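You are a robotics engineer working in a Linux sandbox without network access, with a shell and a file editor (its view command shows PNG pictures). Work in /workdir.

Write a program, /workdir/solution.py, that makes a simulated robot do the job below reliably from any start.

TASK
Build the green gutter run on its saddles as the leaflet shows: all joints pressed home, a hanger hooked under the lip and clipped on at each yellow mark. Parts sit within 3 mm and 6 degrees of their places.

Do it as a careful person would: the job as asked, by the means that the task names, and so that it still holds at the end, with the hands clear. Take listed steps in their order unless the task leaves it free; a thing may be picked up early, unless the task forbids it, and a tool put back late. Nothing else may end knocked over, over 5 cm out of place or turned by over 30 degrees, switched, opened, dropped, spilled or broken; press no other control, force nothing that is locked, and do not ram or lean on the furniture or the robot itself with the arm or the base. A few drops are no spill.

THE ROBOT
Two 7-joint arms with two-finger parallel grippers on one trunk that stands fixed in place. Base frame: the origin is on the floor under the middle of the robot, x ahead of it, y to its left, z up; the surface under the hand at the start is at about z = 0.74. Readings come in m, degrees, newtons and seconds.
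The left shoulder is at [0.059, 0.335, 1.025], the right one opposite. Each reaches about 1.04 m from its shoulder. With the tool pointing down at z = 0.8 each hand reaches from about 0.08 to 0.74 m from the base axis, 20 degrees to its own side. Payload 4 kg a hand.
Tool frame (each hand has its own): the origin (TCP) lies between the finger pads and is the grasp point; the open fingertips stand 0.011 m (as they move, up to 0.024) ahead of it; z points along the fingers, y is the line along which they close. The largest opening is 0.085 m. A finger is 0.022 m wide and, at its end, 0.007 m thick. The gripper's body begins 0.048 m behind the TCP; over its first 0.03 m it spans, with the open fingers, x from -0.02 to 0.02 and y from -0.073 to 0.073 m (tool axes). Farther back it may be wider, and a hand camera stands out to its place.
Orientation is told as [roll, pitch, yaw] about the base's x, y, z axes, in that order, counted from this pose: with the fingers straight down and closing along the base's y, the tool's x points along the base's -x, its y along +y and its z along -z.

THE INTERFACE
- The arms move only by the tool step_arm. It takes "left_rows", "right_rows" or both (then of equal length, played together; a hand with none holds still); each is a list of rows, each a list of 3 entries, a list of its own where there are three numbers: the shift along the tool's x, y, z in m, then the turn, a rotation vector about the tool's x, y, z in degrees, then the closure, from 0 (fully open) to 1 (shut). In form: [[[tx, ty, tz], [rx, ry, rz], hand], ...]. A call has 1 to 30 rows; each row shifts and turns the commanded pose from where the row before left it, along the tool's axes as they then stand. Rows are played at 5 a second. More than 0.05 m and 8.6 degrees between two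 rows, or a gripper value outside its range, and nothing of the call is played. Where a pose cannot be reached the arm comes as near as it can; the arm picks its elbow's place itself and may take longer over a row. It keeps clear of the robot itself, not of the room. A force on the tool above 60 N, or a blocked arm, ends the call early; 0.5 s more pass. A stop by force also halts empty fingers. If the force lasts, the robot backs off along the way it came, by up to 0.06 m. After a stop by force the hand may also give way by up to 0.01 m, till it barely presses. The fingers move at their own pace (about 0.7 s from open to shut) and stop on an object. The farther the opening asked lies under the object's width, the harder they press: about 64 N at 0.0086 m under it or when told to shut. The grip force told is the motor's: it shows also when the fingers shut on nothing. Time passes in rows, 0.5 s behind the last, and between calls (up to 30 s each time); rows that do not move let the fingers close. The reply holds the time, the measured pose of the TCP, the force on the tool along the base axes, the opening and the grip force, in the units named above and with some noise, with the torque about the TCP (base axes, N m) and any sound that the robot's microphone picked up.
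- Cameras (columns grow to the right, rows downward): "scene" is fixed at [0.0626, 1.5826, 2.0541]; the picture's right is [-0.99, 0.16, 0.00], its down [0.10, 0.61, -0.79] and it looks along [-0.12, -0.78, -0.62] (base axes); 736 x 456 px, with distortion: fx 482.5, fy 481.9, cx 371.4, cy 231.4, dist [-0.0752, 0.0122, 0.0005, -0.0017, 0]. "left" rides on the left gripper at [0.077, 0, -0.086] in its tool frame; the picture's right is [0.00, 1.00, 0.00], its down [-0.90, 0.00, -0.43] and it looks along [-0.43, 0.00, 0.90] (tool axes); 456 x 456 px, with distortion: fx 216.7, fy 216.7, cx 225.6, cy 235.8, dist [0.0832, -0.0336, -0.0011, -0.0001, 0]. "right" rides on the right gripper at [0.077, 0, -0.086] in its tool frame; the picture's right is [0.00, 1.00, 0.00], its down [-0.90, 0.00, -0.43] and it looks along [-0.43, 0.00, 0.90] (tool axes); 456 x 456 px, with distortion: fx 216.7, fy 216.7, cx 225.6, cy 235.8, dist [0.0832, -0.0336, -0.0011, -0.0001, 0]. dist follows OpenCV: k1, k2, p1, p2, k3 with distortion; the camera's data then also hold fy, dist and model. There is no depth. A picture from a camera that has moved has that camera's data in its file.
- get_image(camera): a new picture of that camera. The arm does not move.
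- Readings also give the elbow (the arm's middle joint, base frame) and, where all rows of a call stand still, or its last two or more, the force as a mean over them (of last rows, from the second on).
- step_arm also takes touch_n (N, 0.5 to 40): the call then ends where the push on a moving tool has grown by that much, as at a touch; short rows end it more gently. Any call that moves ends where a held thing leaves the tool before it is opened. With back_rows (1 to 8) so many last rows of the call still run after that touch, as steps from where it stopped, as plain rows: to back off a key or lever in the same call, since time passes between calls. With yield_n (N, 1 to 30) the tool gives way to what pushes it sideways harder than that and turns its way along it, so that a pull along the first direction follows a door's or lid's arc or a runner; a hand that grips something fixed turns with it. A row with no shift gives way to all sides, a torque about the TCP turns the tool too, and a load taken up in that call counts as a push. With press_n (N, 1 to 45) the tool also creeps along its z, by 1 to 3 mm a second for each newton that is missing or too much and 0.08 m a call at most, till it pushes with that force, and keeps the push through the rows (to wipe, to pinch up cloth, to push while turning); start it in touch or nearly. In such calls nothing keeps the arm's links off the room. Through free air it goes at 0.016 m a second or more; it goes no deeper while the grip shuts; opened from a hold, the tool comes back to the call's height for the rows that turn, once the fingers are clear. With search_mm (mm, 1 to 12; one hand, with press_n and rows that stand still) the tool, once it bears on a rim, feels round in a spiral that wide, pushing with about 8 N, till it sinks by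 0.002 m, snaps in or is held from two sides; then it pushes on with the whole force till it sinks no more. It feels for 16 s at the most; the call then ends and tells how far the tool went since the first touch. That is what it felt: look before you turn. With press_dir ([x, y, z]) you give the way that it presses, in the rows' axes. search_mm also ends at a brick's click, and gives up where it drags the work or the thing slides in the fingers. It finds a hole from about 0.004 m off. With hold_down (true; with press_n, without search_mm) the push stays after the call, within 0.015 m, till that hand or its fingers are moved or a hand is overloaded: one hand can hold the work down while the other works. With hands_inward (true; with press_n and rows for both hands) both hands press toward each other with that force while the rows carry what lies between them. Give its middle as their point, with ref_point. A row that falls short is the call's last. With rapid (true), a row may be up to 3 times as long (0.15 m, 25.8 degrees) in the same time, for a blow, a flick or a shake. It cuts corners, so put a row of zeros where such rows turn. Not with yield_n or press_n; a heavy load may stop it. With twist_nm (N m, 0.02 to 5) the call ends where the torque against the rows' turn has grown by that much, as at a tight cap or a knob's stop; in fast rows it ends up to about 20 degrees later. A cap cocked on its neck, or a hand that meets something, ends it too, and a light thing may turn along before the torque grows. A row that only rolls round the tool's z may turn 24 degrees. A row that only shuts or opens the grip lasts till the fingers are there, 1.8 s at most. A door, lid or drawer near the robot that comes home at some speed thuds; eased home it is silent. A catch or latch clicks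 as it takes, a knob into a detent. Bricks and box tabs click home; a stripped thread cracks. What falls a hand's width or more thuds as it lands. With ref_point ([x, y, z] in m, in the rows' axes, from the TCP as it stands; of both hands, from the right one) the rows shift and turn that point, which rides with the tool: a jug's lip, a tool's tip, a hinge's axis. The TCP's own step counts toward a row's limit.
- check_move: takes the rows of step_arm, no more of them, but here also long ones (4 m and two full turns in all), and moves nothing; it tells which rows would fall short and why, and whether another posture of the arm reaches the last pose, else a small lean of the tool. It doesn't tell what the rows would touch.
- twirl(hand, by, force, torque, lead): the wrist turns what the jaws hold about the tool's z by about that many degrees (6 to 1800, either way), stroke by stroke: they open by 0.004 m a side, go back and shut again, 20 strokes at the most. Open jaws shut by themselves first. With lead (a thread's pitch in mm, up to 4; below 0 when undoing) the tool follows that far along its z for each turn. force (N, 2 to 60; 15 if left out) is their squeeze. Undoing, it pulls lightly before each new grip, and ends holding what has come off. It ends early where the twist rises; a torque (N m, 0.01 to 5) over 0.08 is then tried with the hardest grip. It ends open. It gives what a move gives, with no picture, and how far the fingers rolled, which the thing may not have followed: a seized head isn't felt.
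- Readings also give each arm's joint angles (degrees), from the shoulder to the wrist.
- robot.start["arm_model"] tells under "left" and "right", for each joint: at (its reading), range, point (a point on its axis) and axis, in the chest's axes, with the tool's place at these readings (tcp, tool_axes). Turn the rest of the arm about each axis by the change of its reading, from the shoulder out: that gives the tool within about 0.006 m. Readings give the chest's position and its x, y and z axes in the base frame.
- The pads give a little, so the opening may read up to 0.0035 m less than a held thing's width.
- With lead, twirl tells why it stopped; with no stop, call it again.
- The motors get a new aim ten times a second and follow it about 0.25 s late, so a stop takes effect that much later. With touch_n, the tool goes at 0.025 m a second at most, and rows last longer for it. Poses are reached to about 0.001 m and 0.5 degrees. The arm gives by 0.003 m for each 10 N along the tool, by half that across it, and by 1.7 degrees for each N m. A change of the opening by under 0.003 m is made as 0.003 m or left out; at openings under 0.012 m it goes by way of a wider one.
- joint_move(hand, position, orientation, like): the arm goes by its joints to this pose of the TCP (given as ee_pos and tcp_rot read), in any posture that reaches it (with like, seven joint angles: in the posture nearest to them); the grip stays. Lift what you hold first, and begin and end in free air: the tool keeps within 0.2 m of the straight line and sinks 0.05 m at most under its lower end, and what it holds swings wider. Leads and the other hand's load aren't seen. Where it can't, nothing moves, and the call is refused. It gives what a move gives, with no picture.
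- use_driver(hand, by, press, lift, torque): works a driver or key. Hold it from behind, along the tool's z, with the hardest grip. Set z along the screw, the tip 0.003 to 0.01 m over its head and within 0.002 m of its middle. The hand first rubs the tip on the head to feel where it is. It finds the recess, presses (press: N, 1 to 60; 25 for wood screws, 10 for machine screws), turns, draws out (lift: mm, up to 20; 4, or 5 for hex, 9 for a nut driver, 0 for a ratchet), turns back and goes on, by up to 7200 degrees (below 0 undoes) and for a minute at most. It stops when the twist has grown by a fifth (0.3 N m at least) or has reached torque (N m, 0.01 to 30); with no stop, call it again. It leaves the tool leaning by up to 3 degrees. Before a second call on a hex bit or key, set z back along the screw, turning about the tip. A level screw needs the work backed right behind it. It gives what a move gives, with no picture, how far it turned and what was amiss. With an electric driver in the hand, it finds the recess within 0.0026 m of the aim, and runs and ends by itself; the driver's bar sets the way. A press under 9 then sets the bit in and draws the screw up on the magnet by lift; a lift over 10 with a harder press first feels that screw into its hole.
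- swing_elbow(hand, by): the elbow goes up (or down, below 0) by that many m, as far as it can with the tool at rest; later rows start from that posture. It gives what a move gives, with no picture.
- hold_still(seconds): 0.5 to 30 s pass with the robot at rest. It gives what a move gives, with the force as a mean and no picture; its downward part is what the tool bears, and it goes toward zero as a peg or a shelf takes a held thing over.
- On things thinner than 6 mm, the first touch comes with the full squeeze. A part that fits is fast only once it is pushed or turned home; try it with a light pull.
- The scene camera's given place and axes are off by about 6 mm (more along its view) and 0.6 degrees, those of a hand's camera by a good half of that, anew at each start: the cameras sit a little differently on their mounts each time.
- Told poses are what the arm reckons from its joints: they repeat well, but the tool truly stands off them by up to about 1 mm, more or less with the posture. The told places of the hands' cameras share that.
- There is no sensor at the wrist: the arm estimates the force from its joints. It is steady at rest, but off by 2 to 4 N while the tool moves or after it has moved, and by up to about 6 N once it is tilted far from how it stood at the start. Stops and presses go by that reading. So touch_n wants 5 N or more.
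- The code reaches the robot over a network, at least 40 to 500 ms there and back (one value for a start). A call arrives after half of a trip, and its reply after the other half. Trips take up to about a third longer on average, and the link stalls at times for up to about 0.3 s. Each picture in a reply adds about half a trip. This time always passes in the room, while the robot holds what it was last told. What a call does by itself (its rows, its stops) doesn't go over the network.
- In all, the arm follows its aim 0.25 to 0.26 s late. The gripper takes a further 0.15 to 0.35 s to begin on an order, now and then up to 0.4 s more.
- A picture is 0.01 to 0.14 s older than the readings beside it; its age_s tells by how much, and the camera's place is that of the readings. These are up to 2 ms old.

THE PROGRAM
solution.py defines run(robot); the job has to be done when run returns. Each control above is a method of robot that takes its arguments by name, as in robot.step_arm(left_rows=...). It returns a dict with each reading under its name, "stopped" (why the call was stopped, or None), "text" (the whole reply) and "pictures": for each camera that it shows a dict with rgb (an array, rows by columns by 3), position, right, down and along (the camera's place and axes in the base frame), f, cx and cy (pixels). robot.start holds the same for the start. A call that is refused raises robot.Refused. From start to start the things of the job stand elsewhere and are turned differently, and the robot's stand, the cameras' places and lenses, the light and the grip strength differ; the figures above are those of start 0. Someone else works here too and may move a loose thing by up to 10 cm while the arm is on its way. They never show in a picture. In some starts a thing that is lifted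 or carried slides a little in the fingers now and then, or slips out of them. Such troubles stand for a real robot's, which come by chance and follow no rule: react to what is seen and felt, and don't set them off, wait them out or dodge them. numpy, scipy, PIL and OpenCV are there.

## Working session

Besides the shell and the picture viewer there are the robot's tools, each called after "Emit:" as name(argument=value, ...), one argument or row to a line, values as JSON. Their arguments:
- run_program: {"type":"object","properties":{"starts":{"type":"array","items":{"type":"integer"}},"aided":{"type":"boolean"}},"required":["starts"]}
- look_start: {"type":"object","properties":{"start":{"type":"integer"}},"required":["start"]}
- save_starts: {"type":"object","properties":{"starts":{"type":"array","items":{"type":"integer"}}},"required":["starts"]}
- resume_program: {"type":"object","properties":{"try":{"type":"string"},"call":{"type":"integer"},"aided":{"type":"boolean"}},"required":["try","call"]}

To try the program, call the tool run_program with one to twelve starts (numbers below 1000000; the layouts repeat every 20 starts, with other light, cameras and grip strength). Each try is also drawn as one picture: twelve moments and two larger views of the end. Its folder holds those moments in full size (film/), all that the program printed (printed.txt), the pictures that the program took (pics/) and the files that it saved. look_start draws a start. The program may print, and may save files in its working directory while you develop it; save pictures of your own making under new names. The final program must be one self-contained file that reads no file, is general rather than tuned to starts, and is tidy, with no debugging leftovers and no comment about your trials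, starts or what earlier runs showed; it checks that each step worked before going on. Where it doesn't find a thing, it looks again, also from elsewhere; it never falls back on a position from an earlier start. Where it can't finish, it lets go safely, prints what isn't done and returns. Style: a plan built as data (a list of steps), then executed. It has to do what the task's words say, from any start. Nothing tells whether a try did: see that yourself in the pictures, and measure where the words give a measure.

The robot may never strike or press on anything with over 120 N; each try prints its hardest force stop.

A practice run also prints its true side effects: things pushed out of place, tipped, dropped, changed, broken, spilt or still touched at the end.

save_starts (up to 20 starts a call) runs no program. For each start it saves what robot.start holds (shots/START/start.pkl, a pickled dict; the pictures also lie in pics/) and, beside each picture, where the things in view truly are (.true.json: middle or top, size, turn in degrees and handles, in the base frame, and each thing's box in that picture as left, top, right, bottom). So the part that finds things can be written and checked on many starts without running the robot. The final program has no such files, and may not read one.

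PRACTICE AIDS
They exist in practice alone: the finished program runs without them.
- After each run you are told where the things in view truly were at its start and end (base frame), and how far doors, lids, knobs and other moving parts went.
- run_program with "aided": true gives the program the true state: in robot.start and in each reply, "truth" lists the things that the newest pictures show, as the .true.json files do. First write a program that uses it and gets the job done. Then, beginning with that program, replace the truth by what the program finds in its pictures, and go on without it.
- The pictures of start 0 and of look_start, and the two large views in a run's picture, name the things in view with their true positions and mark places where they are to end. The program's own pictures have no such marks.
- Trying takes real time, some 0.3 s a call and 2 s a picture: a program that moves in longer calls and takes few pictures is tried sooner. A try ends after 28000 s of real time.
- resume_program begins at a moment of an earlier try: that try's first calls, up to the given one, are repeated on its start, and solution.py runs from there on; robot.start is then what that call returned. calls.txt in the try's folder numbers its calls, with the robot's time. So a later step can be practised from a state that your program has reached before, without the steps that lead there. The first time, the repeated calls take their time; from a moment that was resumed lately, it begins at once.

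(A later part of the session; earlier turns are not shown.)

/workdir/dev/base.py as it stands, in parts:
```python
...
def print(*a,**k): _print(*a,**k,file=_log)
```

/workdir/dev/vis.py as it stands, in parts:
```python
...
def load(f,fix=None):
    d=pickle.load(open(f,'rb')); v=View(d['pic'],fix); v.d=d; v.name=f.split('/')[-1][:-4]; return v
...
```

Emit:
run_program(
  starts=[506,507,508,509,510,511],
)

```text
start 506: the program ran to its end; ended at 698 s after 387 calls; force stops 0; side effects: none; picture: runs/101_start506/film.png
truly, at the start (base frame, m): long green gutter middle [0.57, 0.1, 0.833], turned -90.0 degrees; hidden hanger middle [0.423, 0.09, 0.773], turned -131.0 degrees; hidden hanger middle [0.407, 0.015, 0.773], turned -90.0 degrees; hidden hanger middle [0.407, -0.06, 0.773], turned -90.0 degrees; wire leaf strainer middle [0.334, 0.194, 0.789], turned 83.0 degrees; green slip joiner middle [0.407, -0.156, 0.799], turned 0.0 degrees; short green gutter middle [0.407, -0.33, 0.797], turned 0.0 degrees; green left-hand end cap middle [0.572, 0.368, 0.8], turned -180.0 degrees; green right-hand end cap middle [0.572, -0.365, 0.8], turned 0.0 degrees; drop outlet middle [0.466, 0.181, 0.768], turned 90.0 degrees; clip middle [0.471, 0.048, 0.774], turned to -6.0 degrees (shut -6.0, open 25.0); gutter kit board middle [0.5, 0.0, 0.768], turned -90.0 degrees
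truly, at the end (base frame, m): long green gutter middle [0.571, 0.1, 0.833], turned -90.0 degrees; hidden hanger middle [0.573, 0.213, 0.871], turned -90.0 degrees; hidden hanger middle [0.573, 0.025, 0.871], turned -90.0 degrees; hidden hanger middle [0.574, -0.163, 0.87], turned -90.0 degrees; wire leaf strainer middle [0.592, 0.122, 0.81], turned 89.0 degrees; green slip joiner middle [0.571, -0.061, 0.831], turned 0.0 degrees; short green gutter middle [0.571, -0.157, 0.833], turned 0.0 degrees; green left-hand end cap middle [0.57, 0.256, 0.831], turned -180.0 degrees; green right-hand end cap middle [0.571, -0.247, 0.831], turned 0.0 degrees; drop outlet middle [0.592, 0.12, 0.777], turned 97.0 degrees; clip middle [0.637, 0.213, 0.872], turned to -3.9 degrees (shut -6.0, open 25.0); clip middle [0.637, -0.163, 0.871], turned to -1.5 degrees (shut -6.0, open 25.0); clip middle [0.637, 0.026, 0.872], turned to -3.9 degrees (shut -6.0, open 25.0); gutter kit board middle [0.5, 0.0, 0.768], turned -90.0 degrees; gutter leaflet middle [0.834, 0.169, 0.873], turned -80.0 degrees; orange crew t-shirt middle [0.833, -0.302, 0.784], its own corners (two of the hem, then the upper outer ends) [[0.927, -0.294, 0.743], [0.823, -0.321, 0.742], [0.914, -0.173, 0.752], [0.902, -0.362, 0.741]], the middle of its top edge [0.723, -0.27, 0.744], 12% lying open
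truly, parts that move: clip turns from -6 (shut) to 25 (open) degrees: -6 at the start, -6 to 0.9 on the way, -1.5 at the end; clip turns from -6 (shut) to 25 (open) degrees: -6 at the start, -6 to -6 on the way, -6 at the end; clip turns from -6 (shut) to 25 (open) degrees: -6 at the start, -6 to -6 on the way, -6 at the end; clip turns from -6 (shut) to 25 (open) degrees: -6 at the start, -6 to -6 on the way, -6 at the end; clip turns from -6 (shut) to 25 (open) degrees: -6 at the start, -6 to -6 on the way, -6 at the end; clip turns from -6 (shut) to 25 (open) degrees: -6 at the start, -6 to -6 on the way, -6 at the end; clip turns from -6 (shut) to 25 (open) degrees: -6 at the start, -6 to -6 on the way, -6 at the end; clip turns from -6 (shut) to 25 (open) degrees: -1.2 at the start, -1.3 to -1.2 on the way, -1.3 at the end
the gutter run is built

start 507: the program ran to its end; ended at 894 s after 461 calls; force stops 0; side effects: none; picture: runs/101_start507/film.png
truly, at the start (base frame, m): long green gutter middle [0.521, 0.25, 0.833], turned -90.0 degrees; hidden hanger middle [0.357, 0.24, 0.773], turned -90.0 degrees; hidden hanger middle [0.357, 0.165, 0.773], turned -90.0 degrees; hidden hanger middle [0.357, 0.09, 0.773], turned -90.0 degrees; wire leaf strainer middle [0.346, 0.547, 0.789], turned 92.0 degrees; green slip joiner middle [0.357, -0.006, 0.799], turned 0.0 degrees; short green gutter middle [0.357, -0.18, 0.797], turned 0.0 degrees; green left-hand end cap middle [0.522, 0.517, 0.8], turned -180.0 degrees; green right-hand end cap middle [0.522, -0.215, 0.8], turned 0.0 degrees; drop outlet middle [0.354, 0.314, 0.768], turned 157.0 degrees; gutter kit board middle [0.45, 0.15, 0.768], turned -90.0 degrees
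truly, at the end (base frame, m): long green gutter middle [0.52, 0.249, 0.833], turned -90.0 degrees; hidden hanger middle [0.523, 0.364, 0.871], turned -90.0 degrees; hidden hanger middle [0.523, 0.175, 0.871], turned -90.0 degrees; hidden hanger middle [0.523, -0.016, 0.87], turned -90.0 degrees; wire leaf strainer middle [0.542, 0.27, 0.81], turned 99.0 degrees; green slip joiner middle [0.52, 0.088, 0.831], turned 0.0 degrees; short green gutter middle [0.521, -0.008, 0.833], turned 0.0 degrees; green left-hand end cap middle [0.52, 0.405, 0.831], turned -180.0 degrees; green right-hand end cap middle [0.521, -0.098, 0.831], turned 0.0 degrees; drop outlet middle [0.542, 0.269, 0.777], turned 120.0 degrees; clip middle [0.587, 0.364, 0.872], turned to -3.9 degrees (shut -6.0, open 25.0); clip middle [0.587, -0.016, 0.871], turned to -1.6 degrees (shut -6.0, open 25.0); clip middle [0.587, 0.175, 0.872], turned to -3.9 degrees (shut -6.0, open 25.0); gutter kit board middle [0.45, 0.15, 0.768], turned -90.0 degrees; orange crew t-shirt middle [0.783, -0.153, 0.784], its own corners (two of the hem, then the upper outer ends) [[0.877, -0.145, 0.743], [0.773, -0.172, 0.742], [0.864, -0.024, 0.752], [0.852, -0.212, 0.741]], the middle of its top edge [0.673, -0.121, 0.744], 12% lying open; gutter leaflet middle [0.872, 0.326, 0.873], turned -101.0 degrees
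truly, parts that move: clip turns from -6 (shut) to 25 (open) degrees: -6 at the start, -6 to -6 on the way, -6 at the end; clip turns from -6 (shut) to 25 (open) degrees: -6 at the start, -6 to -6 on the way, -6 at the end; clip turns from -6 (shut) to 25 (open) degrees: -6 at the start, -6 to -6 on the way, -6 at the end; clip turns from -6 (shut) to 25 (open) degrees: -6 at the start, -6 to 1 on the way, -1.6 at the end; clip turns from -6 (shut) to 25 (open) degrees: -6 at the start, -6 to -6 on the way, -6 at the end; clip turns from -6 (shut) to 25 (open) degrees: -1.2 at the start, -1.2 to -1.2 on the way, -1.2 at the end; clip turns from -6 (shut) to 25 (open) degrees: -6 at the start, -6 to -6 on the way, -6 at the end; clip turns from -6 (shut) to 25 (open) degrees: -6 at the start, -6 to -6 on the way, -6 at the end
set the strainer into the outlet: the strainer has slipped out of the hand
set the strainer into the outlet: the strainer has slipped out of the hand
the gutter run is built

start 508: the program ran to its end; ended at 705 s after 409 calls; force stops 0; side effects: none; picture: runs/101_start508/film.png
truly, at the start (base frame, m): long green gutter middle [0.621, 0.05, 0.833], turned -90.0 degrees; hidden hanger middle [0.457, 0.04, 0.773], turned -90.0 degrees; hidden hanger middle [0.457, -0.035, 0.773], turned -90.0 degrees; hidden hanger middle [0.457, -0.11, 0.773], turned -90.0 degrees; wire leaf strainer middle [0.407, 0.221, 0.789], turned 11.0 degrees; green slip joiner middle [0.457, -0.206, 0.799], turned 0.0 degrees; short green gutter middle [0.457, -0.38, 0.797], turned 0.0 degrees; green left-hand end cap middle [0.622, 0.317, 0.8], turned -180.0 degrees; green right-hand end cap middle [0.622, -0.415, 0.8], turned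 0.0 degrees; drop outlet middle [0.414, 0.117, 0.768], turned -32.0 degrees; gutter kit board middle [0.55, -0.05, 0.768], turned -90.0 degrees
truly, at the end (base frame, m): long green gutter middle [0.62, 0.05, 0.833], turned -90.0 degrees; hidden hanger middle [0.623, 0.164, 0.871], turned -90.0 degrees; hidden hanger middle [0.623, -0.022, 0.871], turned -90.0 degrees; hidden hanger middle [0.623, -0.215, 0.87], turned -90.0 degrees; wire leaf strainer middle [0.642, 0.07, 0.81], turned 5.0 degrees; green slip joiner middle [0.62, -0.111, 0.831], turned 0.0 degrees; short green gutter middle [0.62, -0.207, 0.833], turned 0.0 degrees; green left-hand end cap middle [0.62, 0.205, 0.831], turned 180.0 degrees; green right-hand end cap middle [0.62, -0.298, 0.831], turned 0.0 degrees; drop outlet middle [0.642, 0.07, 0.777], turned -39.0 degrees; clip middle [0.687, 0.164, 0.872], turned to -3.9 degrees (shut -6.0, open 25.0); clip middle [0.687, -0.215, 0.87], turned to -1.5 degrees (shut -6.0, open 25.0); clip middle [0.687, -0.022, 0.872], turned to -3.9 degrees (shut -6.0, open 25.0); gutter kit board middle [0.55, -0.05, 0.768], turned -90.0 degrees; orange crew t-shirt middle [0.883, -0.353, 0.784], its own corners (two of the hem, then the upper outer ends) [[0.977, -0.345, 0.743], [0.873, -0.372, 0.742], [0.964, -0.224, 0.752], [0.952, -0.412, 0.741]], the middle of its top edge [0.773, -0.321, 0.744], 12% lying open; gutter leaflet middle [0.927, 0.174, 0.873], turned -74.0 degrees
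truly, parts that move: clip turns from -6 (shut) to 25 (open) degrees: -6 at the start, -6 to 2 on the way, -1.5 at the end; clip turns from -6 (shut) to 25 (open) degrees: -6 at the start, -6 to -6 on the way, -6 at the end; clip turns from -6 (shut) to 25 (open) degrees: -6 at the start, -6 to -6 on the way, -6 at the end; clip turns from -6 (shut) to 25 (open) degrees: -6 at the start, -6 to -6 on the way, -6 at the end; clip turns from -6 (shut) to 25 (open) degrees: -6 at the start, -6 to -6 on the way, -6 at the end; clip turns from -6 (shut) to 25 (open) degrees: -6 at the start, -6 to -6 on the way, -6 at the end; clip turns from -6 (shut) to 25 (open) degrees: -6 at the start, -6 to -6 on the way, -6 at the end; clip turns from -6 (shut) to 25 (open) degrees: -6 at the start, -6 to -6 on the way, -6 at the end
press the joiner onto the long gutter: the joiner has slipped out of the hand
the gutter run is built

start 509: the program ran to its end; ended at 659 s after 364 calls; force stops 0; side effects: none; picture: runs/101_start509/film.png
truly, at the start (base frame, m): long green gutter middle [0.621, 0.2, 0.833], turned -90.0 degrees; hidden hanger middle [0.457, 0.19, 0.773], turned -90.0 degrees; hidden hanger middle [0.457, 0.115, 0.773], turned -90.0 degrees; hidden hanger middle [0.457, 0.04, 0.773], turned -90.0 degrees; wire leaf strainer middle [0.623, 0.521, 0.789], turned -8.0 degrees; green slip joiner middle [0.457, -0.056, 0.799], turned 0.0 degrees; short green gutter middle [0.457, -0.23, 0.797], turned 0.0 degrees; green left-hand end cap middle [0.622, 0.467, 0.8], turned -180.0 degrees; green right-hand end cap middle [0.622, -0.265, 0.8], turned 0.0 degrees; drop outlet middle [0.511, 0.254, 0.768], turned 170.0 degrees; gutter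 kit board middle [0.55, 0.1, 0.768], turned -90.0 degrees
truly, at the end (base frame, m): long green gutter middle [0.62, 0.2, 0.833], turned -90.0 degrees; hidden hanger middle [0.623, 0.313, 0.871], turned -90.0 degrees; hidden hanger middle [0.623, 0.125, 0.871], turned -90.0 degrees; hidden hanger middle [0.623, -0.065, 0.87], turned -90.0 degrees; wire leaf strainer middle [0.641, 0.221, 0.81], turned -79.0 degrees; green slip joiner middle [0.62, 0.039, 0.831], turned 0.0 degrees; short green gutter middle [0.62, -0.057, 0.833], turned 0.0 degrees; green left-hand end cap middle [0.62, 0.356, 0.831], turned 180.0 degrees; green right-hand end cap middle [0.62, -0.147, 0.831], turned 0.0 degrees; drop outlet middle [0.642, 0.22, 0.777], turned 171.0 degrees; clip middle [0.687, 0.313, 0.872], turned to -3.9 degrees (shut -6.0, open 25.0); clip middle [0.687, -0.065, 0.871], turned to -1.5 degrees (shut -6.0, open 25.0); clip middle [0.687, 0.125, 0.872], turned to -3.9 degrees (shut -6.0, open 25.0); gutter kit board middle [0.55, 0.1, 0.768], turned -90.0 degrees; gutter leaflet middle [0.89, 0.303, 0.873], turned -81.0 degrees; orange crew t-shirt middle [0.883, -0.203, 0.784], its own corners (two of the hem, then the upper outer ends) [[0.977, -0.195, 0.743], [0.873, -0.222, 0.742], [0.964, -0.074, 0.752], [0.952, -0.262, 0.741]], the middle of its top edge [0.773, -0.171, 0.744], 12% lying open
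truly, parts that move: clip turns from -6 (shut) to 25 (open) degrees: -6 at the start, -6 to -6 on the way, -6 at the end; clip turns from -6 (shut) to 25 (open) degrees: -6 at the start, -6 to -6 on the way, -6 at the end; clip turns from -6 (shut) to 25 (open) degrees: -6 at the start, -6 to -6 on the way, -6 at the end; clip turns from -6 (shut) to 25 (open) degrees: -6 at the start, -6 to -1.4 on the way, -1.5 at the end; clip turns from -6 (shut) to 25 (open) degrees: -6 at the start, -6 to -6 on the way, -6 at the end; clip turns from -6 (shut) to 25 (open) degrees: -6 at the start, -6 to -6 on the way, -6 at the end; clip turns from -6 (shut) to 25 (open) degrees: -6 at the start, -6 to -6 on the way, -6 at the end; clip turns from -6 (shut) to 25 (open) degrees: -6 at the start, -6 to -6 on the way, -6 at the end
the gutter run is built

start 510: the program ran to its end; ended at 1316 s after 591 calls; force stops 0; side effects: run strainer on the floor; picture: runs/101_start510/film.png
truly, at the start (base frame, m): long green gutter middle [0.521, 0.1, 0.833], turned -90.0 degrees; hidden hanger middle [0.357, 0.09, 0.773], turned -90.0 degrees; hidden hanger middle [0.357, 0.015, 0.773], turned -90.0 degrees; hidden hanger middle [0.337, -0.061, 0.773], turned -113.0 degrees; wire leaf strainer middle [0.502, 0.423, 0.789], turned -177.0 degrees; green slip joiner middle [0.357, -0.156, 0.799], turned 0.0 degrees; short green gutter middle [0.357, -0.33, 0.797], turned 0.0 degrees; green left-hand end cap middle [0.522, 0.367, 0.8], turned -180.0 degrees; green right-hand end cap middle [0.522, -0.365, 0.8], turned 0.0 degrees; drop outlet middle [0.34, 0.226, 0.768], turned 133.0 degrees; gutter kit board middle [0.45, 0.0, 0.768], turned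 -90.0 degrees
truly, at the end (base frame, m): long green gutter middle [0.522, 0.102, 0.833], turned -90.0 degrees; hidden hanger middle [0.525, 0.217, 0.87], turned -90.0 degrees; hidden hanger middle [0.525, 0.028, 0.871], turned -90.0 degrees; hidden hanger middle [0.523, -0.162, 0.87], turned -90.0 degrees; wire leaf strainer middle [0.892, 1.416, 0.037], turned 108.0 degrees; green slip joiner middle [0.521, -0.059, 0.831], turned 0.0 degrees; short green gutter middle [0.521, -0.155, 0.833], turned 0.0 degrees; green left-hand end cap middle [0.522, 0.367, 0.8], turned 180.0 degrees; green right-hand end cap middle [0.522, -0.366, 0.8], turned 0.0 degrees; drop outlet middle [0.544, 0.122, 0.777], turned 114.0 degrees; orange crew t-shirt middle [0.783, -0.303, 0.784], its own corners (two of the hem, then the upper outer ends) [[0.877, -0.295, 0.743], [0.773, -0.322, 0.742], [0.864, -0.174, 0.752], [0.852, -0.362, 0.741]], the middle of its top edge [0.673, -0.271, 0.744], 12% lying open; gutter kit board middle [0.45, 0.0, 0.768], turned -90.0 degrees; folded crew t-shirt middle [0.649, -0.614, 0.769], turned -89.0 degrees; folded crew t-shirt middle [0.666, -0.609, 0.749], turned -91.0 degrees
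truly, parts that move: clip turns from -6 (shut) to 25 (open) degrees: -6 at the start, -6 to 2.9 on the way, -1.4 at the end; clip turns from -6 (shut) to 25 (open) degrees: -6 at the start, -6 to -6 on the way, -6 at the end; clip turns from -6 (shut) to 25 (open) degrees: -6 at the start, -6 to -6 on the way, -6 at the end; clip turns from -6 (shut) to 25 (open) degrees: -6 at the start, -6 to -6 on the way, -6 at the end; clip turns from -6 (shut) to 25 (open) degrees: -6 at the start, -6 to -6 on the way, -6 at the end; clip turns from -6 (shut) to 25 (open) degrees: -6 at the start, -6 to -6 on the way, -6 at the end; clip turns from -6 (shut) to 25 (open) degrees: -6 at the start, -6 to -6 on the way, -6 at the end; clip turns from -6 (shut) to 25 (open) degrees: -6 at the start, -6 to -6 on the way, -6 at the end
press the joiner onto the long gutter: a joint has come apart
set the strainer into the outlet: the strainer has slipped out of the hand
set the strainer into the outlet: the strainer is not in sight
set the strainer into the outlet: the strainer is not in sight
set the strainer into the outlet: the strainer is not seen in the outlet
set the strainer into the outlet: the strainer is not in sight
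not done: set the strainer into the outlet; press on the left cap; press on the right cap; set the run in its place on the saddles

start 511: the program ran to its end; ended at 928 s after 477 calls; force stops 0; side effects: none; picture: runs/101_start511/film.png
truly, at the start (base frame, m): long green gutter middle [0.52, 0.1, 0.833], turned -90.0 degrees; hidden hanger middle [0.357, 0.09, 0.773], turned -90.0 degrees; hidden hanger middle [0.333, 0.013, 0.773], turned -62.0 degrees; hidden hanger middle [0.357, -0.06, 0.773], turned -90.0 degrees; wire leaf strainer middle [0.284, 0.31, 0.789], turned 24.0 degrees; green slip joiner middle [0.357, -0.156, 0.799], turned 0.0 degrees; short green gutter middle [0.357, -0.33, 0.797], turned 0.0 degrees; green left-hand end cap middle [0.522, 0.368, 0.8], turned -180.0 degrees; green right-hand end cap middle [0.522, -0.365, 0.8], turned 0.0 degrees; drop outlet middle [0.322, 0.199, 0.768], turned 122.0 degrees; gutter kit board middle [0.45, 0.0, 0.768], turned -90.0 degrees
truly, at the end (base frame, m): long green gutter middle [0.521, 0.101, 0.833], turned -90.0 degrees; hidden hanger middle [0.524, 0.025, 0.871], turned -90.0 degrees; hidden hanger middle [0.523, 0.214, 0.871], turned -90.0 degrees; hidden hanger middle [0.525, -0.163, 0.87], turned -90.0 degrees; wire leaf strainer middle [0.541, 0.122, 0.81], turned -75.0 degrees; green slip joiner middle [0.521, -0.061, 0.831], turned 0.0 degrees; short green gutter middle [0.522, -0.157, 0.833], turned 0.0 degrees; green left-hand end cap middle [0.52, 0.256, 0.831], turned -180.0 degrees; green right-hand end cap middle [0.522, -0.247, 0.831], turned 0.0 degrees; drop outlet middle [0.542, 0.121, 0.777], turned 128.0 degrees; clip middle [0.587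, 0.215, 0.872], turned to -3.9 degrees (shut -6.0, open 25.0); clip middle [0.588, -0.163, 0.871], turned to -1.5 degrees (shut -6.0, open 25.0); clip middle [0.587, 0.026, 0.872], turned to -3.9 degrees (shut -6.0, open 25.0); gutter kit board middle [0.45, 0.0, 0.768], turned -90.0 degrees; gutter leaflet middle [0.806, 0.102, 0.873], turned -85.0 degrees; orange crew t-shirt middle [0.783, -0.302, 0.784], its own corners (two of the hem, then the upper outer ends) [[0.877, -0.294, 0.743], [0.773, -0.321, 0.742], [0.864, -0.173, 0.752], [0.852, -0.362, 0.741]], the middle of its top edge [0.673, -0.27, 0.744], 12% lying open
truly, parts that move: clip turns from -6 (shut) to 25 (open) degrees: -6 at the start, -6 to -6 on the way, -6 at the end; clip turns from -6 (shut) to 25 (open) degrees: -6 at the start, -6 to -6 on the way, -6 at the end; clip turns from -6 (shut) to 25 (open) degrees: -6 at the start, -6 to -6 on the way, -6 at the end; clip turns from -6 (shut) to 25 (open) degrees: -6 at the start, -6 to 2.3 on the way, -1.5 at the end; clip turns from -6 (shut) to 25 (open) degrees: -1.2 at the start, -1.2 to -1.2 on the way, -1.2 at the end; clip turns from -6 (shut) to 25 (open) degrees: -6 at the start, -6 to -6 on the way, -6 at the end; clip turns from -6 (shut) to 25 (open) degrees: -6 at the start, -6 to -6 on the way, -6 at the end; clip turns from -6 (shut) to 25 (open) degrees: -6 at the start, -6 to -6 on the way, -6 at the end
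press the joiner onto the long gutter: the joiner has slipped out of the hand
the gutter run is built
```

```bash
cd /workdir; ls runs/101_start510 runs/101_start510/film | head -30; sed -n 300,400p runs/101_start510/calls.txt | tr '\n' ';' | cut -c1-2600; echo; ls runs/101_start510/pics | sed -n 150,260p | tr '\n' ' '
```

```text
runs/101_start510:
calls.txt
film
film.png
pics
printed.txt
solution.py

runs/101_start510/film:
00_0s.png
01_91s.png
02_120s.png
03_168s.png
04_241s.png
05_330s.png
06_408s.png
07_564s.png
08_788s.png
09_1045s.png
10_1159s.png
11_1316s.png
300 510.3 s step_arm;301 511.3 s step_arm;302 512.3 s step_arm;303 514.8 s step_arm;304 516.7 s step_arm;305 516.8 s get_image;306 520.2 s step_arm;307 523.2 s step_arm;308 523.5 s get_image;309 525.8 s step_arm;310 526.8 s step_arm;311 526.9 s get_image;312 528.3 s step_arm;313 528.6 s get_image;314 531.5 s step_arm;315 531.6 s get_image;316 532.8 s step_arm;317 533.8 s step_arm;318 536.0 s step_arm;319 537.0 s step_arm;320 538.1 s step_arm;321 539.6 s step_arm;322 541.2 s step_arm;323 542.2 s step_arm;324 543.4 s step_arm;325 544.4 s step_arm;326 545.9 s step_arm;327 547.4 s step_arm;328 549.4 s step_arm;329 553.2 s step_arm;330 553.3 s get_image;331 553.5 s get_image;332 556.1 s step_arm;333 556.2 s get_image;334 556.3 s get_image;335 559.3 s step_arm;336 563.1 s step_arm;337 563.1 s get_image;338 564.5 s step_arm;339 565.5 s step_arm;340 568.0 s step_arm;341 569.6 s step_arm;342 569.7 s get_image;343 572.9 s step_arm;344 573.9 s step_arm;345 575.1 s step_arm;346 576.1 s step_arm;347 577.9 s step_arm;348 581.8 s step_arm;349 581.9 s get_image;350 582.1 s get_image;351 585.0 s step_arm;352 585.1 s get_image;353 585.2 s get_image;354 590.4 s step_arm;355 590.5 s get_image;356 595.0 s step_arm;357 595.1 s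 get_image;358 598.3 s step_arm;359 598.4 s get_image;360 602.2 s step_arm;361 602.3 s get_image;362 622.2 s step_arm;363 622.3 s get_image;364 626.5 s step_arm;365 626.6 s get_image;366 628.8 s step_arm;367 628.9 s get_image;368 632.4 s step_arm;369 632.5 s get_image;370 649.9 s step_arm;371 650.0 s get_image;372 654.5 s step_arm;373 654.6 s get_image;374 657.0 s step_arm;375 657.1 s get_image;376 660.9 s step_arm;377 661.0 s get_image;378 676.4 s step_arm;379 680.3 s step_arm;380 680.4 s get_image;381 684.7 s step_arm;382 684.8 s get_image;383 687.2 s step_arm;384 687.3 s get_image;385 691.1 s step_arm;386 691.2 s get_image;387 710.9 s step_arm;388 711.0 s get_image;389 715.2 s step_arm;390 715.3 s get_image;391 717.6 s step_arm;392 717.7 s get_image;393 721.4 s step_arm;394 721.5 s get_image;395 739.5 s step_arm;396 744.3 s step_arm;397 744.4 s get_image;398 744.6 s get_image;399 748.5 s step_arm;400 748.6 s get_image;

347_left.png 349_left.json 349_left.png 351_left.json 351_left.png 367_left.json 367_left.png 368_right.json 368_right.png 370_left.json 370_left.png 371_right.json 371_right.png 374_left.json 374_left.png 380_left.json 380_left.png 387_left.json 387_left.png 388_right.json 388_right.png 390_left.json 390_left.png 391_right.json 391_right.png 393_left.json 393_left.png 396_left.json 396_left.png 398_left.json 398_left.png 400_left.json 400_left.png 402_left.json 402_left.png 405_left.json 405_left.png 407_left.json 407_left.png 409_left.json 409_left.png 411_left.json 411_left.png 413_left.json 413_left.png 415_left.json 415_left.png 418_left.json 418_left.png 421_right.json 421_right.png 423_right.json 423_right.png 425_right.json 425_right.png 427_right.json 427_right.png 430_right.json 430_right.png 432_right.json 432_right.png 434_right.json 434_right.png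 436_right.json 436_right.png 439_left.json 439_left.png 440_right.json 440_right.png 443_left.json 443_left.png 444_right.json 444_right.png 446_left.json 446_left.png 448_left.json 448_left.png 450_left.json 450_left.png 452_left.json 452_left.png 454_left.json 454_left.png 457_left.json 457_left.png 459_left.json 459_left.png 461_left.json 461_left.png 463_left.json 463_left.png 465_left.json 465_left.png 467_left.json 467_left.png 469_left.json 469_left.png 473_right.json 473_right.png 475_right.json 475_right.png 477_right.json 477_right.png 479_right.json 479_right.png 481_right.json 481_right.png 483_right.json 483_right.png 485_right.json 485_right.png 
```

View /workdir/runs/101_start510/film.png

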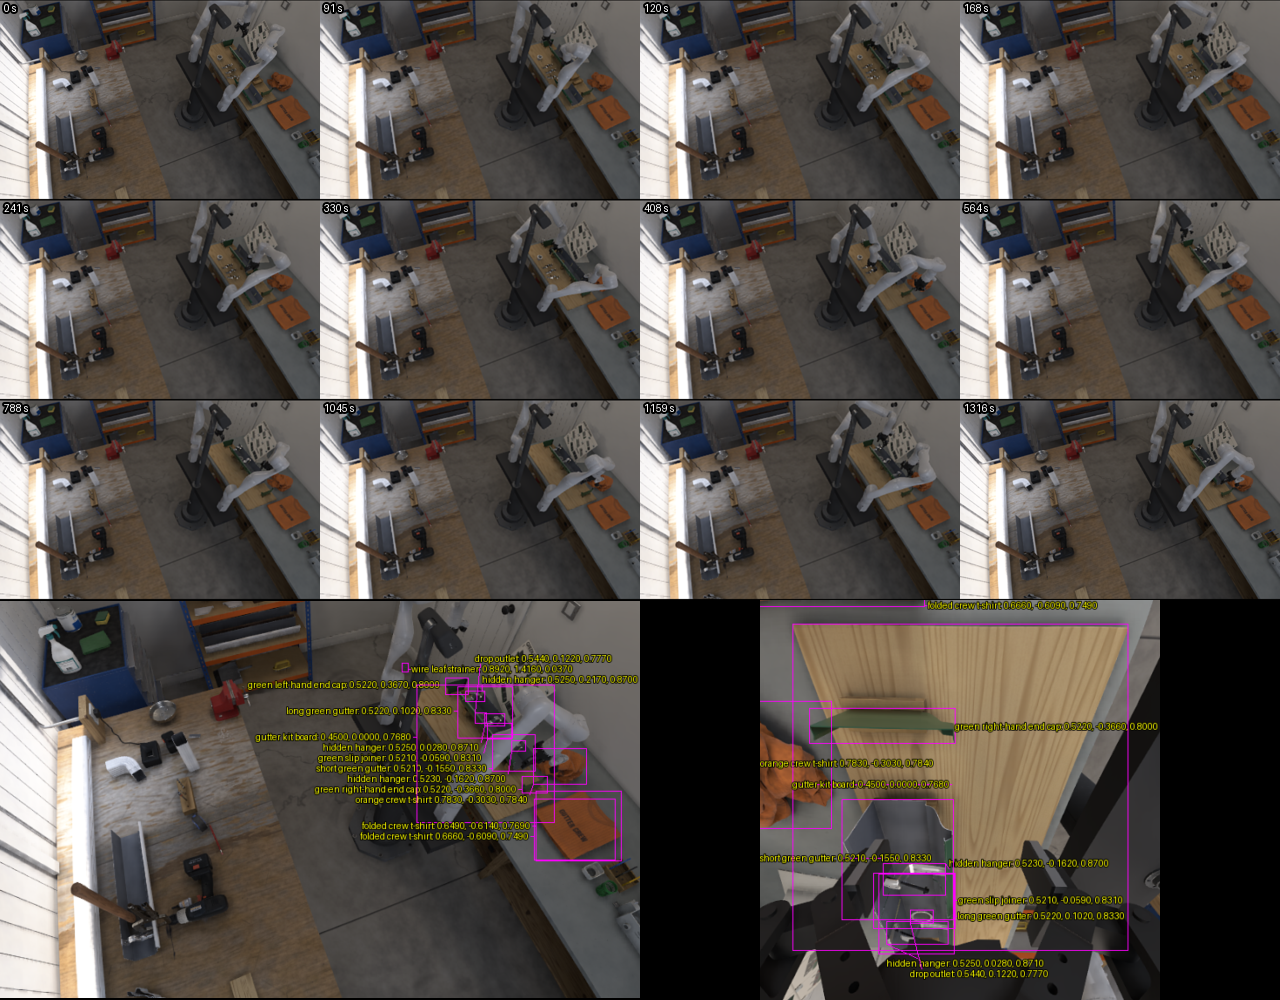

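```bash
cd /workdir && cat dev/mont.py | head -20; ls runs/101_start510/pics | grep png | sed -n 55,90p | tr '\n' ' '; python3 - <<'E'
import json,glob
for f in sorted(glob.glob('runs/101_start510/pics/3[2-7]*.json')):
    d=json.load(open(f)); print(f[-16:], [round(x,3) for x in d['position']], [round(x,2) for x in d['along']])
E
```

```text
import sys,pickle,cv2,numpy as np,glob
# mont.py out scale cols rot files...
out,scale,cols,rot=sys.argv[1],float(sys.argv[2]),int(sys.argv[3]),int(sys.argv[4])
ims=[]
for f in sys.argv[5:]:
    im=pickle.load(open(f,'rb'))['pic']['rgb'][:,:,::-1] if f.endswith('pkl') else cv2.imread(f)
    im=np.ascontiguousarray(im)
    if rot: im=cv2.rotate(im,cv2.ROTATE_180)
    im=cv2.resize(im,None,fx=scale,fy=scale,interpolation=cv2.INTER_CUBIC)
    cv2.putText(im,f.split('/')[-1][:-4],(4,16),0,0.55,(0,255,255),1)
    ims.append(im)
h=max(i.shape[0] for i in ims);w=max(i.shape[1] for i in ims)
rows=(len(ims)+cols-1)//cols
M=np.zeros((h*rows,w*cols,3),np.uint8)
for k,i in enumerate(ims): M[k//cols*h:k//cols*h+i.shape[0],k%cols*w:k%cols*w+i.shape[1]]=i
cv2.imwrite(out,M)
226_right.png 229_right.png 232_right.png 234_right.png 255_left.png 261_left.png 263_left.png 267_left.png 271_left.png 274_left.png 295_left.png 300_left.png 302_left.png 304_left.png 307_left.png 311_left.png 314_left.png 335_left.png 341_left.png 344_left.png 347_left.png 349_left.png 351_left.png 367_left.png 368_right.png 370_left.png 371_right.png 374_left.png 380_left.png 387_left.png 388_right.png 390_left.png 391_right.png 393_left.png 396_left.png 398_left.png cs/335_left.json [0.39, 0.243, 0.933] [-0.25, -0.09, -0.96]
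cs/341_left.json [0.396, 0.243, 0.89] [-0.25, -0.08, -0.96]
cs/344_left.json [0.602, 0.119, 1.024] [-0.27, 0.0, -0.96]
cs/347_left.json [0.602, 0.12, 0.989] [-0.26, 0.0, -0.97]
cs/349_left.json [0.602, 0.119, 0.989] [-0.27, 0.0, -0.96]
cs/351_left.json [0.602, 0.12, 0.936] [-0.26, 0.0, -0.97]
cs/367_left.json [0.438, 0.25, 1.066] [-0.01, 0.0, -1.0]
s/368_right.json [0.439, -0.098, 1.065] [-0.01, -0.0, -1.0]
cs/370_left.json [0.563, 0.161, 1.073] [-0.43, 0.0, -0.9]
s/371_right.json [0.565, -0.239, 1.073] [-0.43, -0.0, -0.9]
cs/374_left.json [0.53, 0.377, 0.941] [-0.14, 0.23, -0.96]
```

```bash
cd /workdir && P=runs/101_start510/pics; python3 dev/mont.py /tmp/m.png 1 3 1 $P/374_left.png $P/380_left.png $P/387_left.png $P/390_left.png $P/393_left.png $P/396_left.png; python3 - <<'E'
import json,glob
for f in sorted(glob.glob('runs/101_start510/pics/3[7-9]*.json')):
    d=json.load(open(f)); print(f[-16:], [round(x,3) for x in d['position']], [round(x,2) for x in d['along']])
E
```

```text
cs/370_left.json [0.563, 0.161, 1.073] [-0.43, 0.0, -0.9]
s/371_right.json [0.565, -0.239, 1.073] [-0.43, -0.0, -0.9]
cs/374_left.json [0.53, 0.377, 0.941] [-0.14, 0.23, -0.96]
cs/380_left.json [0.531, 0.37, 0.897] [-0.14, 0.23, -0.96]
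cs/387_left.json [0.438, 0.251, 1.066] [-0.01, -0.0, -1.0]
s/388_right.json [0.439, -0.099, 1.065] [-0.01, -0.0, -1.0]
cs/390_left.json [0.565, 0.16, 1.074] [-0.43, -0.0, -0.9]
s/391_right.json [0.564, -0.24, 1.073] [-0.43, 0.0, -0.9]
cs/393_left.json [0.417, 0.517, 1.034] [-0.0, -0.58, -0.81]
cs/396_left.json [0.333, 0.473, 1.035] [-0.01, -0.17, -0.99]
cs/398_left.json [0.512, 0.422, 1.035] [-0.58, 0.0, -0.81]
```

View /tmp/m.png

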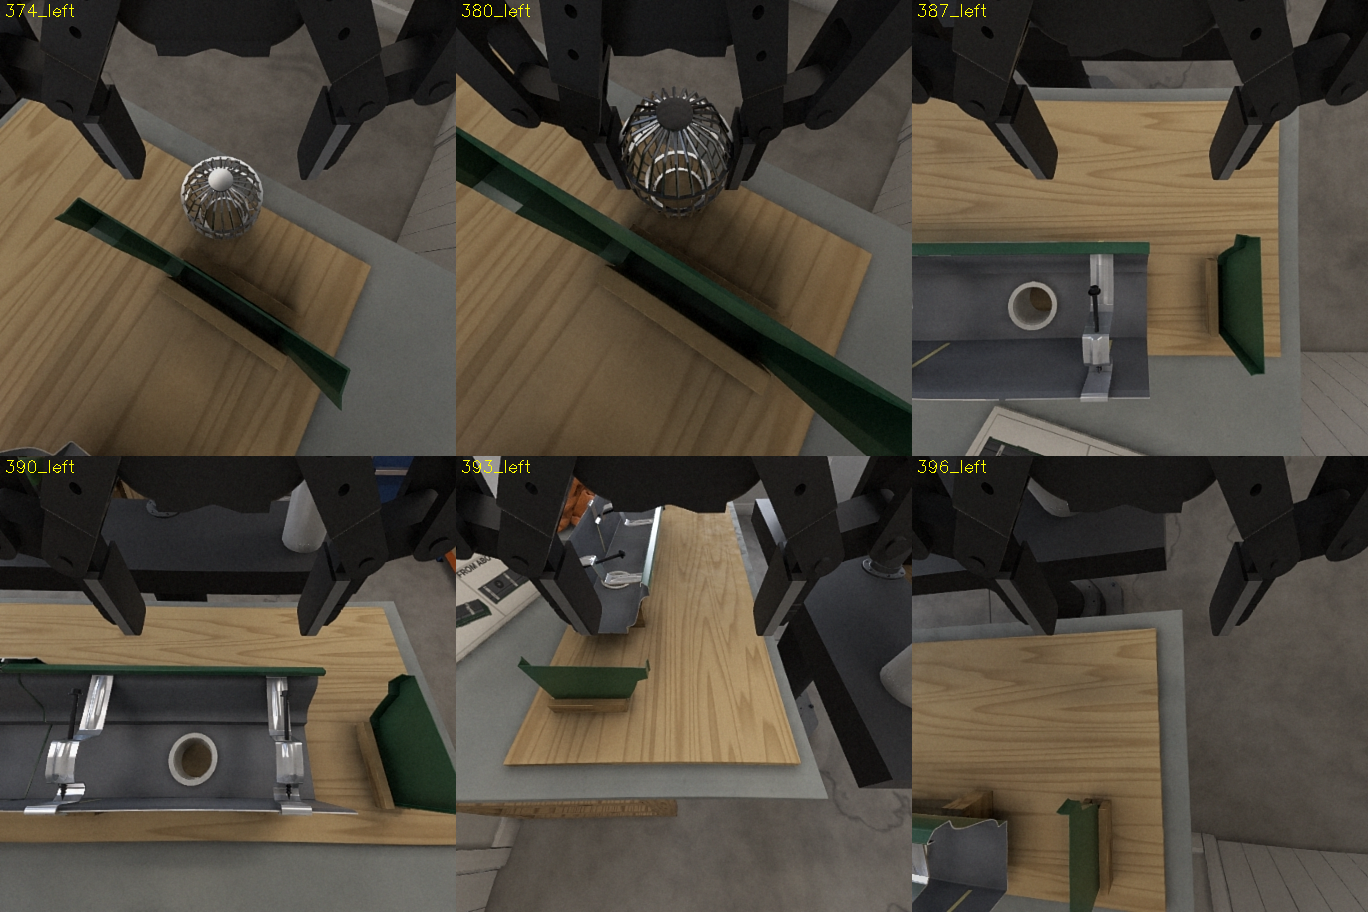

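```bash
cd /workdir && cat > solution.py <<'E'
def run(robot):
    print(robot.start['text'][:1500])
E
```

```text
(no output)
```

Emit:
resume_program(
  try="101_start510",
  call=343,
  aided=true,
)

```text
start 510: the program ran to its end; ended at 573 s after 0 calls; force stops 0; side effects: run strainer on the floor; picture: runs/102_start510/film.png
truly, at the start (base frame, m): long green gutter middle [0.521, 0.1, 0.833], turned -90.0 degrees; hidden hanger middle [0.357, 0.09, 0.773], turned -90.0 degrees; hidden hanger middle [0.357, 0.015, 0.773], turned -90.0 degrees; hidden hanger middle [0.337, -0.061, 0.773], turned -113.0 degrees; wire leaf strainer middle [0.502, 0.423, 0.789], turned -177.0 degrees; green slip joiner middle [0.357, -0.156, 0.799], turned 0.0 degrees; short green gutter middle [0.357, -0.33, 0.797], turned 0.0 degrees; green left-hand end cap middle [0.522, 0.367, 0.8], turned -180.0 degrees; green right-hand end cap middle [0.522, -0.365, 0.8], turned 0.0 degrees; drop outlet middle [0.34, 0.226, 0.768], turned 133.0 degrees; gutter kit board middle [0.45, 0.0, 0.768], turned -90.0 degrees
truly, at the end (base frame, m): long green gutter middle [0.522, 0.102, 0.833], turned -90.0 degrees; hidden hanger middle [0.525, 0.217, 0.87], turned -90.0 degrees; hidden hanger middle [0.525, 0.028, 0.871], turned -90.0 degrees; hidden hanger middle [0.523, -0.162, 0.87], turned -90.0 degrees; wire leaf strainer middle [0.551, 0.605, 0.404], turned -167.0 degrees; green slip joiner middle [0.521, -0.059, 0.831], turned 0.0 degrees; short green gutter middle [0.521, -0.155, 0.833], turned 0.0 degrees; green left-hand end cap middle [0.522, 0.367, 0.8], turned 180.0 degrees; green right-hand end cap middle [0.522, -0.366,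 0.8], turned 0.0 degrees; drop outlet middle [0.544, 0.122, 0.777], turned 114.0 degrees; clip middle [0.587, -0.162, 0.87], turned to -1.4 degrees (shut -6.0, open 25.0); gutter kit board middle [0.45, 0.0, 0.768], turned -90.0 degrees; orange crew t-shirt middle [0.783, -0.303, 0.784], its own corners (two of the hem, then the upper outer ends) [[0.877, -0.295, 0.743], [0.773, -0.322, 0.742], [0.864, -0.174, 0.752], [0.852, -0.362, 0.741]], the middle of its top edge [0.673, -0.271, 0.744], 12% lying open
truly, parts that move: clip turns from -6 (shut) to 25 (open) degrees: -1.4 at the start, -1.4 to -1.4 on the way, -1.4 at the end
clock: 572.9
left_ee_pos: [0.4171, 0.4217, 0.8713]
left_tcp_rot: [-0.2, 9.7, 121.0]
left_wrist_force: [1.3, 1.6, 0.9]
left_torque: [0.09, 0.24, -0.13]
left_gripper_width: 0.0527
left_grasp_force: 0.0
left_joint angles: [-62.2, 33.4, -56.0, 117.2, 27.4, 42.3, 50.4]
left_elbow: [0.159, 0.5351, 1.379]
right_ee_pos: [0.4878, -0.2399, 0.9873]
right_tcp_rot: [0.0, -0.1, -179.9]
right_wrist_force: [0.0, -0.3, -1.0]
right_torque: [-0.03, -0.19, 0.05]
right_gripper_width: 0.0
right_grasp_force: 40.0
right_joint angles: [-17.8, 26.9, -44.4, 91.1, 19.7, 70.2, -30.1]
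right_elbow: [0.2358, -0.3939, 1.402]
left joints allow a turn about the tool's z of: [170.0, -320.0]
chest position: [0.0001, -0.0003, 1.0248]
chest axes: [[1.0, -0.0002, 0.0001], [0.0002, 1.0, 0.0001], [-0.0001, -0.0001, 1.0]]
stopped in row 8 (left hand): the held thing left the tool; the commanded pose is now the measured one
```

```bash
cd /workdir && python3 - <<'E'
import json,glob
for f in sorted(glob.glob('runs/101_start507/pics/*.json')):
    n=int(f.split('/')[-1][:3])
    if 300<=n<=420:
        d=json.load(open(f)); print(f.split('/')[-1][:-5], [round(1000*x) for x in d['position']], [round(x,2) for x in d['along']],end=' | ')
E
echo; sed -n 275,385p runs/101_start507/calls.txt | sed 's/step_arm/s/; s/get_image/I/; s/ s / /' | tr '\n' ';'; grep -h -B3 "strainer has slipped" runs/0[6-9]*/log.txt | grep -E "^#|^!!!" | sed -E 's/\[ +/[/g; s/ +/ /g; s/ \]/]/g' | cut -c1-120 | tail -40
```

```text
307_left [438, 399, 1065] [-0.01, 0.0, -1.0] | 308_right [438, 49, 1064] [-0.01, 0.0, -1.0] | 310_left [565, 308, 1073] [-0.43, -0.0, -0.9] | 311_right [563, -91, 1075] [-0.43, -0.0, -0.91] | 313_left [364, 571, 1036] [0.0, -0.58, -0.82] | 315_left [267, 475, 1081] [-0.0, 0.0, -1.0] | 317_left [459, 474, 1035] [-0.58, 0.0, -0.81] | 319_left [364, 379, 1035] [0.0, 0.58, -0.81] | 324_left [306, 375, 923] [-0.1, 0.44, -0.89] | 330_left [300, 411, 896] [-0.11, 0.44, -0.89] | 339_left [439, 399, 1064] [-0.01, 0.0, -1.0] | 340_right [438, 50, 1064] [-0.01, -0.0, -1.0] | 342_left [564, 308, 1073] [-0.43, 0.0, -0.9] | 343_right [562, -91, 1073] [-0.42, 0.0, -0.91] | 346_left [357, 571, 1034] [0.0, -0.58, -0.81] | 348_left [259, 474, 1082] [-0.01, 0.0, -1.0] | 350_left [451, 475, 1035] [-0.58, -0.0, -0.81] | 353_left [356, 378, 1035] [0.0, 0.58, -0.81] | 355_left [408, 468, 941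] [-0.27, 0.03, -0.96] | 366_left [415, 466, 897] [-0.27, 0.03, -0.96] | 372_left [439, 400, 1064] [-0.01, -0.0, -1.0] | 373_right [438, 50, 1064] [-0.01, -0.0, -1.0] | 375_left [564, 309, 1073] [-0.43, 0.0, -0.9] | 376_right [563, -92, 1073] [-0.43, 0.0, -0.9] | 378_left [356, 569, 1034] [-0.0, -0.59, -0.81] | 380_left [258, 473, 1082] [-0.0, 0.0, -1.0] | 382_left [450, 474, 1034] [-0.58, 0.0, -0.82] | 385_left [354, 377, 1036] [-0.0, 0.58, -0.82] | 387_left [405, 476, 943] [-0.24, -0.02, -0.97] | 393_left [413, 476, 899] [-0.24, -0.02, -0.97] | 397_left [606, 270, 1032] [-0.26, -0.0, -0.96] | 400_left [605, 269, 988] [-0.25, 0.0, -0.97] | 403_left [604, 270, 988] [-0.26, -0.0, -0.97] | 405_left [606, 270, 945] [-0.26, 0.0, -0.96] | 412_left [594, 272, 987] [-0.26, -0.0, -0.96] | 415_left [551, 610, 961] [-0.43, -0.45, -0.78] | 
275 505.2 s;276 505.4 I;277 510.1 s;278 510.3 I;279 512.9 s;280 513.2 I;281 517.2 s;282 517.5 I;283 537.6 check_move;284 544.5 s;285 546.5 s;286 546.8 I;287 548.5 s;288 549.7 s;289 550.9 s;290 553.5 s;291 554.9 s;292 555.1 I;293 557.5 s;294 563.5 s;295 567.0 s;296 568.1 s;297 569.5 s;298 571.5 s;299 574.9 s;300 575.2 I;301 575.6 I;302 578.5 s;303 578.8 I;304 579.2 I;305 581.8 s;306 585.9 s;307 586.2 I;308 590.8 s;309 591.1 I;310 594.0 s;311 594.2 I;312 598.2 s;313 598.4 I;314 617.5 s;315 617.8 I;316 619.3 s;317 620.5 s;318 621.7 s;319 624.3 s;320 626.7 s;321 628.3 s;322 629.8 s;323 631.1 s;324 632.6 s;325 632.9 I;326 635.2 s;327 636.6 s;328 638.4 s;329 639.8 s;330 642.3 s;331 642.5 I;332 643.0 I;333 645.9 s;334 646.1 I;335 646.5 I;336 651.7 s;337 652.0 I;338 656.6 s;339 656.8 I;340 659.8 s;341 660.1 I;342 664.5 s;343 664.8 I;344 685.0 s;345 685.3 I;346 686.9 s;347 688.1 s;348 689.3 s;349 691.9 s;350 693.2 s;351 693.6 I;352 697.8 s;353 701.0 s;354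 701.3 I;355 704.3 s;356 705.5 s;357 705.7 I;358 707.3 s;359 708.5 s;360 708.7 I;361 711.4 s;362 711.8 I;363 713.3 s;364 714.5 s;365 716.6 s;366 717.8 s;367 719.2 s;368 720.9 s;369 721.2 I;370 722.9 s;371 726.2 s;372 726.5 I;373 729.0 s;374 730.7 s;375 731.8 s;376 734.5 s;377 736.1 s;378 741.1 s;379 744.6 s;380 744.9 I;381 750.1 s;382 750.4 I;383 753.0 s;384 755.2 s;385 757.0 s;#432 [790] L[-182.2 285.1 163.6][-6.2 -7.8 139.7] F[-1 -1 -1] w54.2 d0.8 
#433 [791] L[-182.2 285. 163.6][-6.3 -7.8 139.6] F[-1 -1 0] w85.3 d0.9 heard: thud, thud
!!! put_strainer Trouble the strainer has slipped out of the hand
#697 [1373] L[-224.9 174.4 157.][-5.6 -8. 145.8] F[1 0 -2] w55.3 d0.1 
#698 [1374] L[-224.9 174.4 157.][-5.6 -8. 145.8] F[1 0 -2] w84.8 d0.1 heard: thud, thud
!!! put_strainer Trouble the strainer has slipped out of the hand
#273 [462] L[-188.7 288.3 21.7][-1.1 -9.5 173.6] F[-3 -1 -1] w55.6 d0.6 
#274 look left
#275 [465] L[-187.6 287.8 134.7][-0.9 -9.9 173.5] F[-2 0 -1] w50.4 d340.5 stopped in row 5 (left hand): the held thing l
!!! put_strainer Trouble the strainer has slipped out of the hand
#258 [465] L[0. 338.3 21.7][-5.8 -8.1 143.9] F[0 0 1] w55.5 d0.4 
#259 look left
#260 [471] L[25.4 21. 157.6][-0. -9.8 179.8] F[0 1 0] w52.7 d1.5 stopped in row 20 (left hand): the held thing left the 
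!!! put_strainer Trouble the strainer has slipped out of the hand
#58 look left
#59 [167] L[-133.6 309.8 60.3][-2.1 -24. 201.7] F[0 -1 1] w50.4 d39.9 stopped in row 7 (left hand): the held thing left 
!!! set_down Trouble the strainer has slipped out of the hand
!!! relay Trouble the strainer has slipped out of the hand
!!! free_up Trouble the strainer has slipped out of the hand
!!! take Trouble the strainer has slipped out of the hand
#270 [475] L[-246.5 210.4 12.1][-8.3 -5.6 125.5] F[-1 0 0] w55.2 d0.5 
#271 look left
#272 [477] L[-223.1 179.8 19.8][-6.7 -6.4 134.3] F[-1 0 1] w55.7 d200.4 stopped in row 4 (left hand): the held thing lef
!!! put_strainer Trouble the strainer has slipped out of the hand
```

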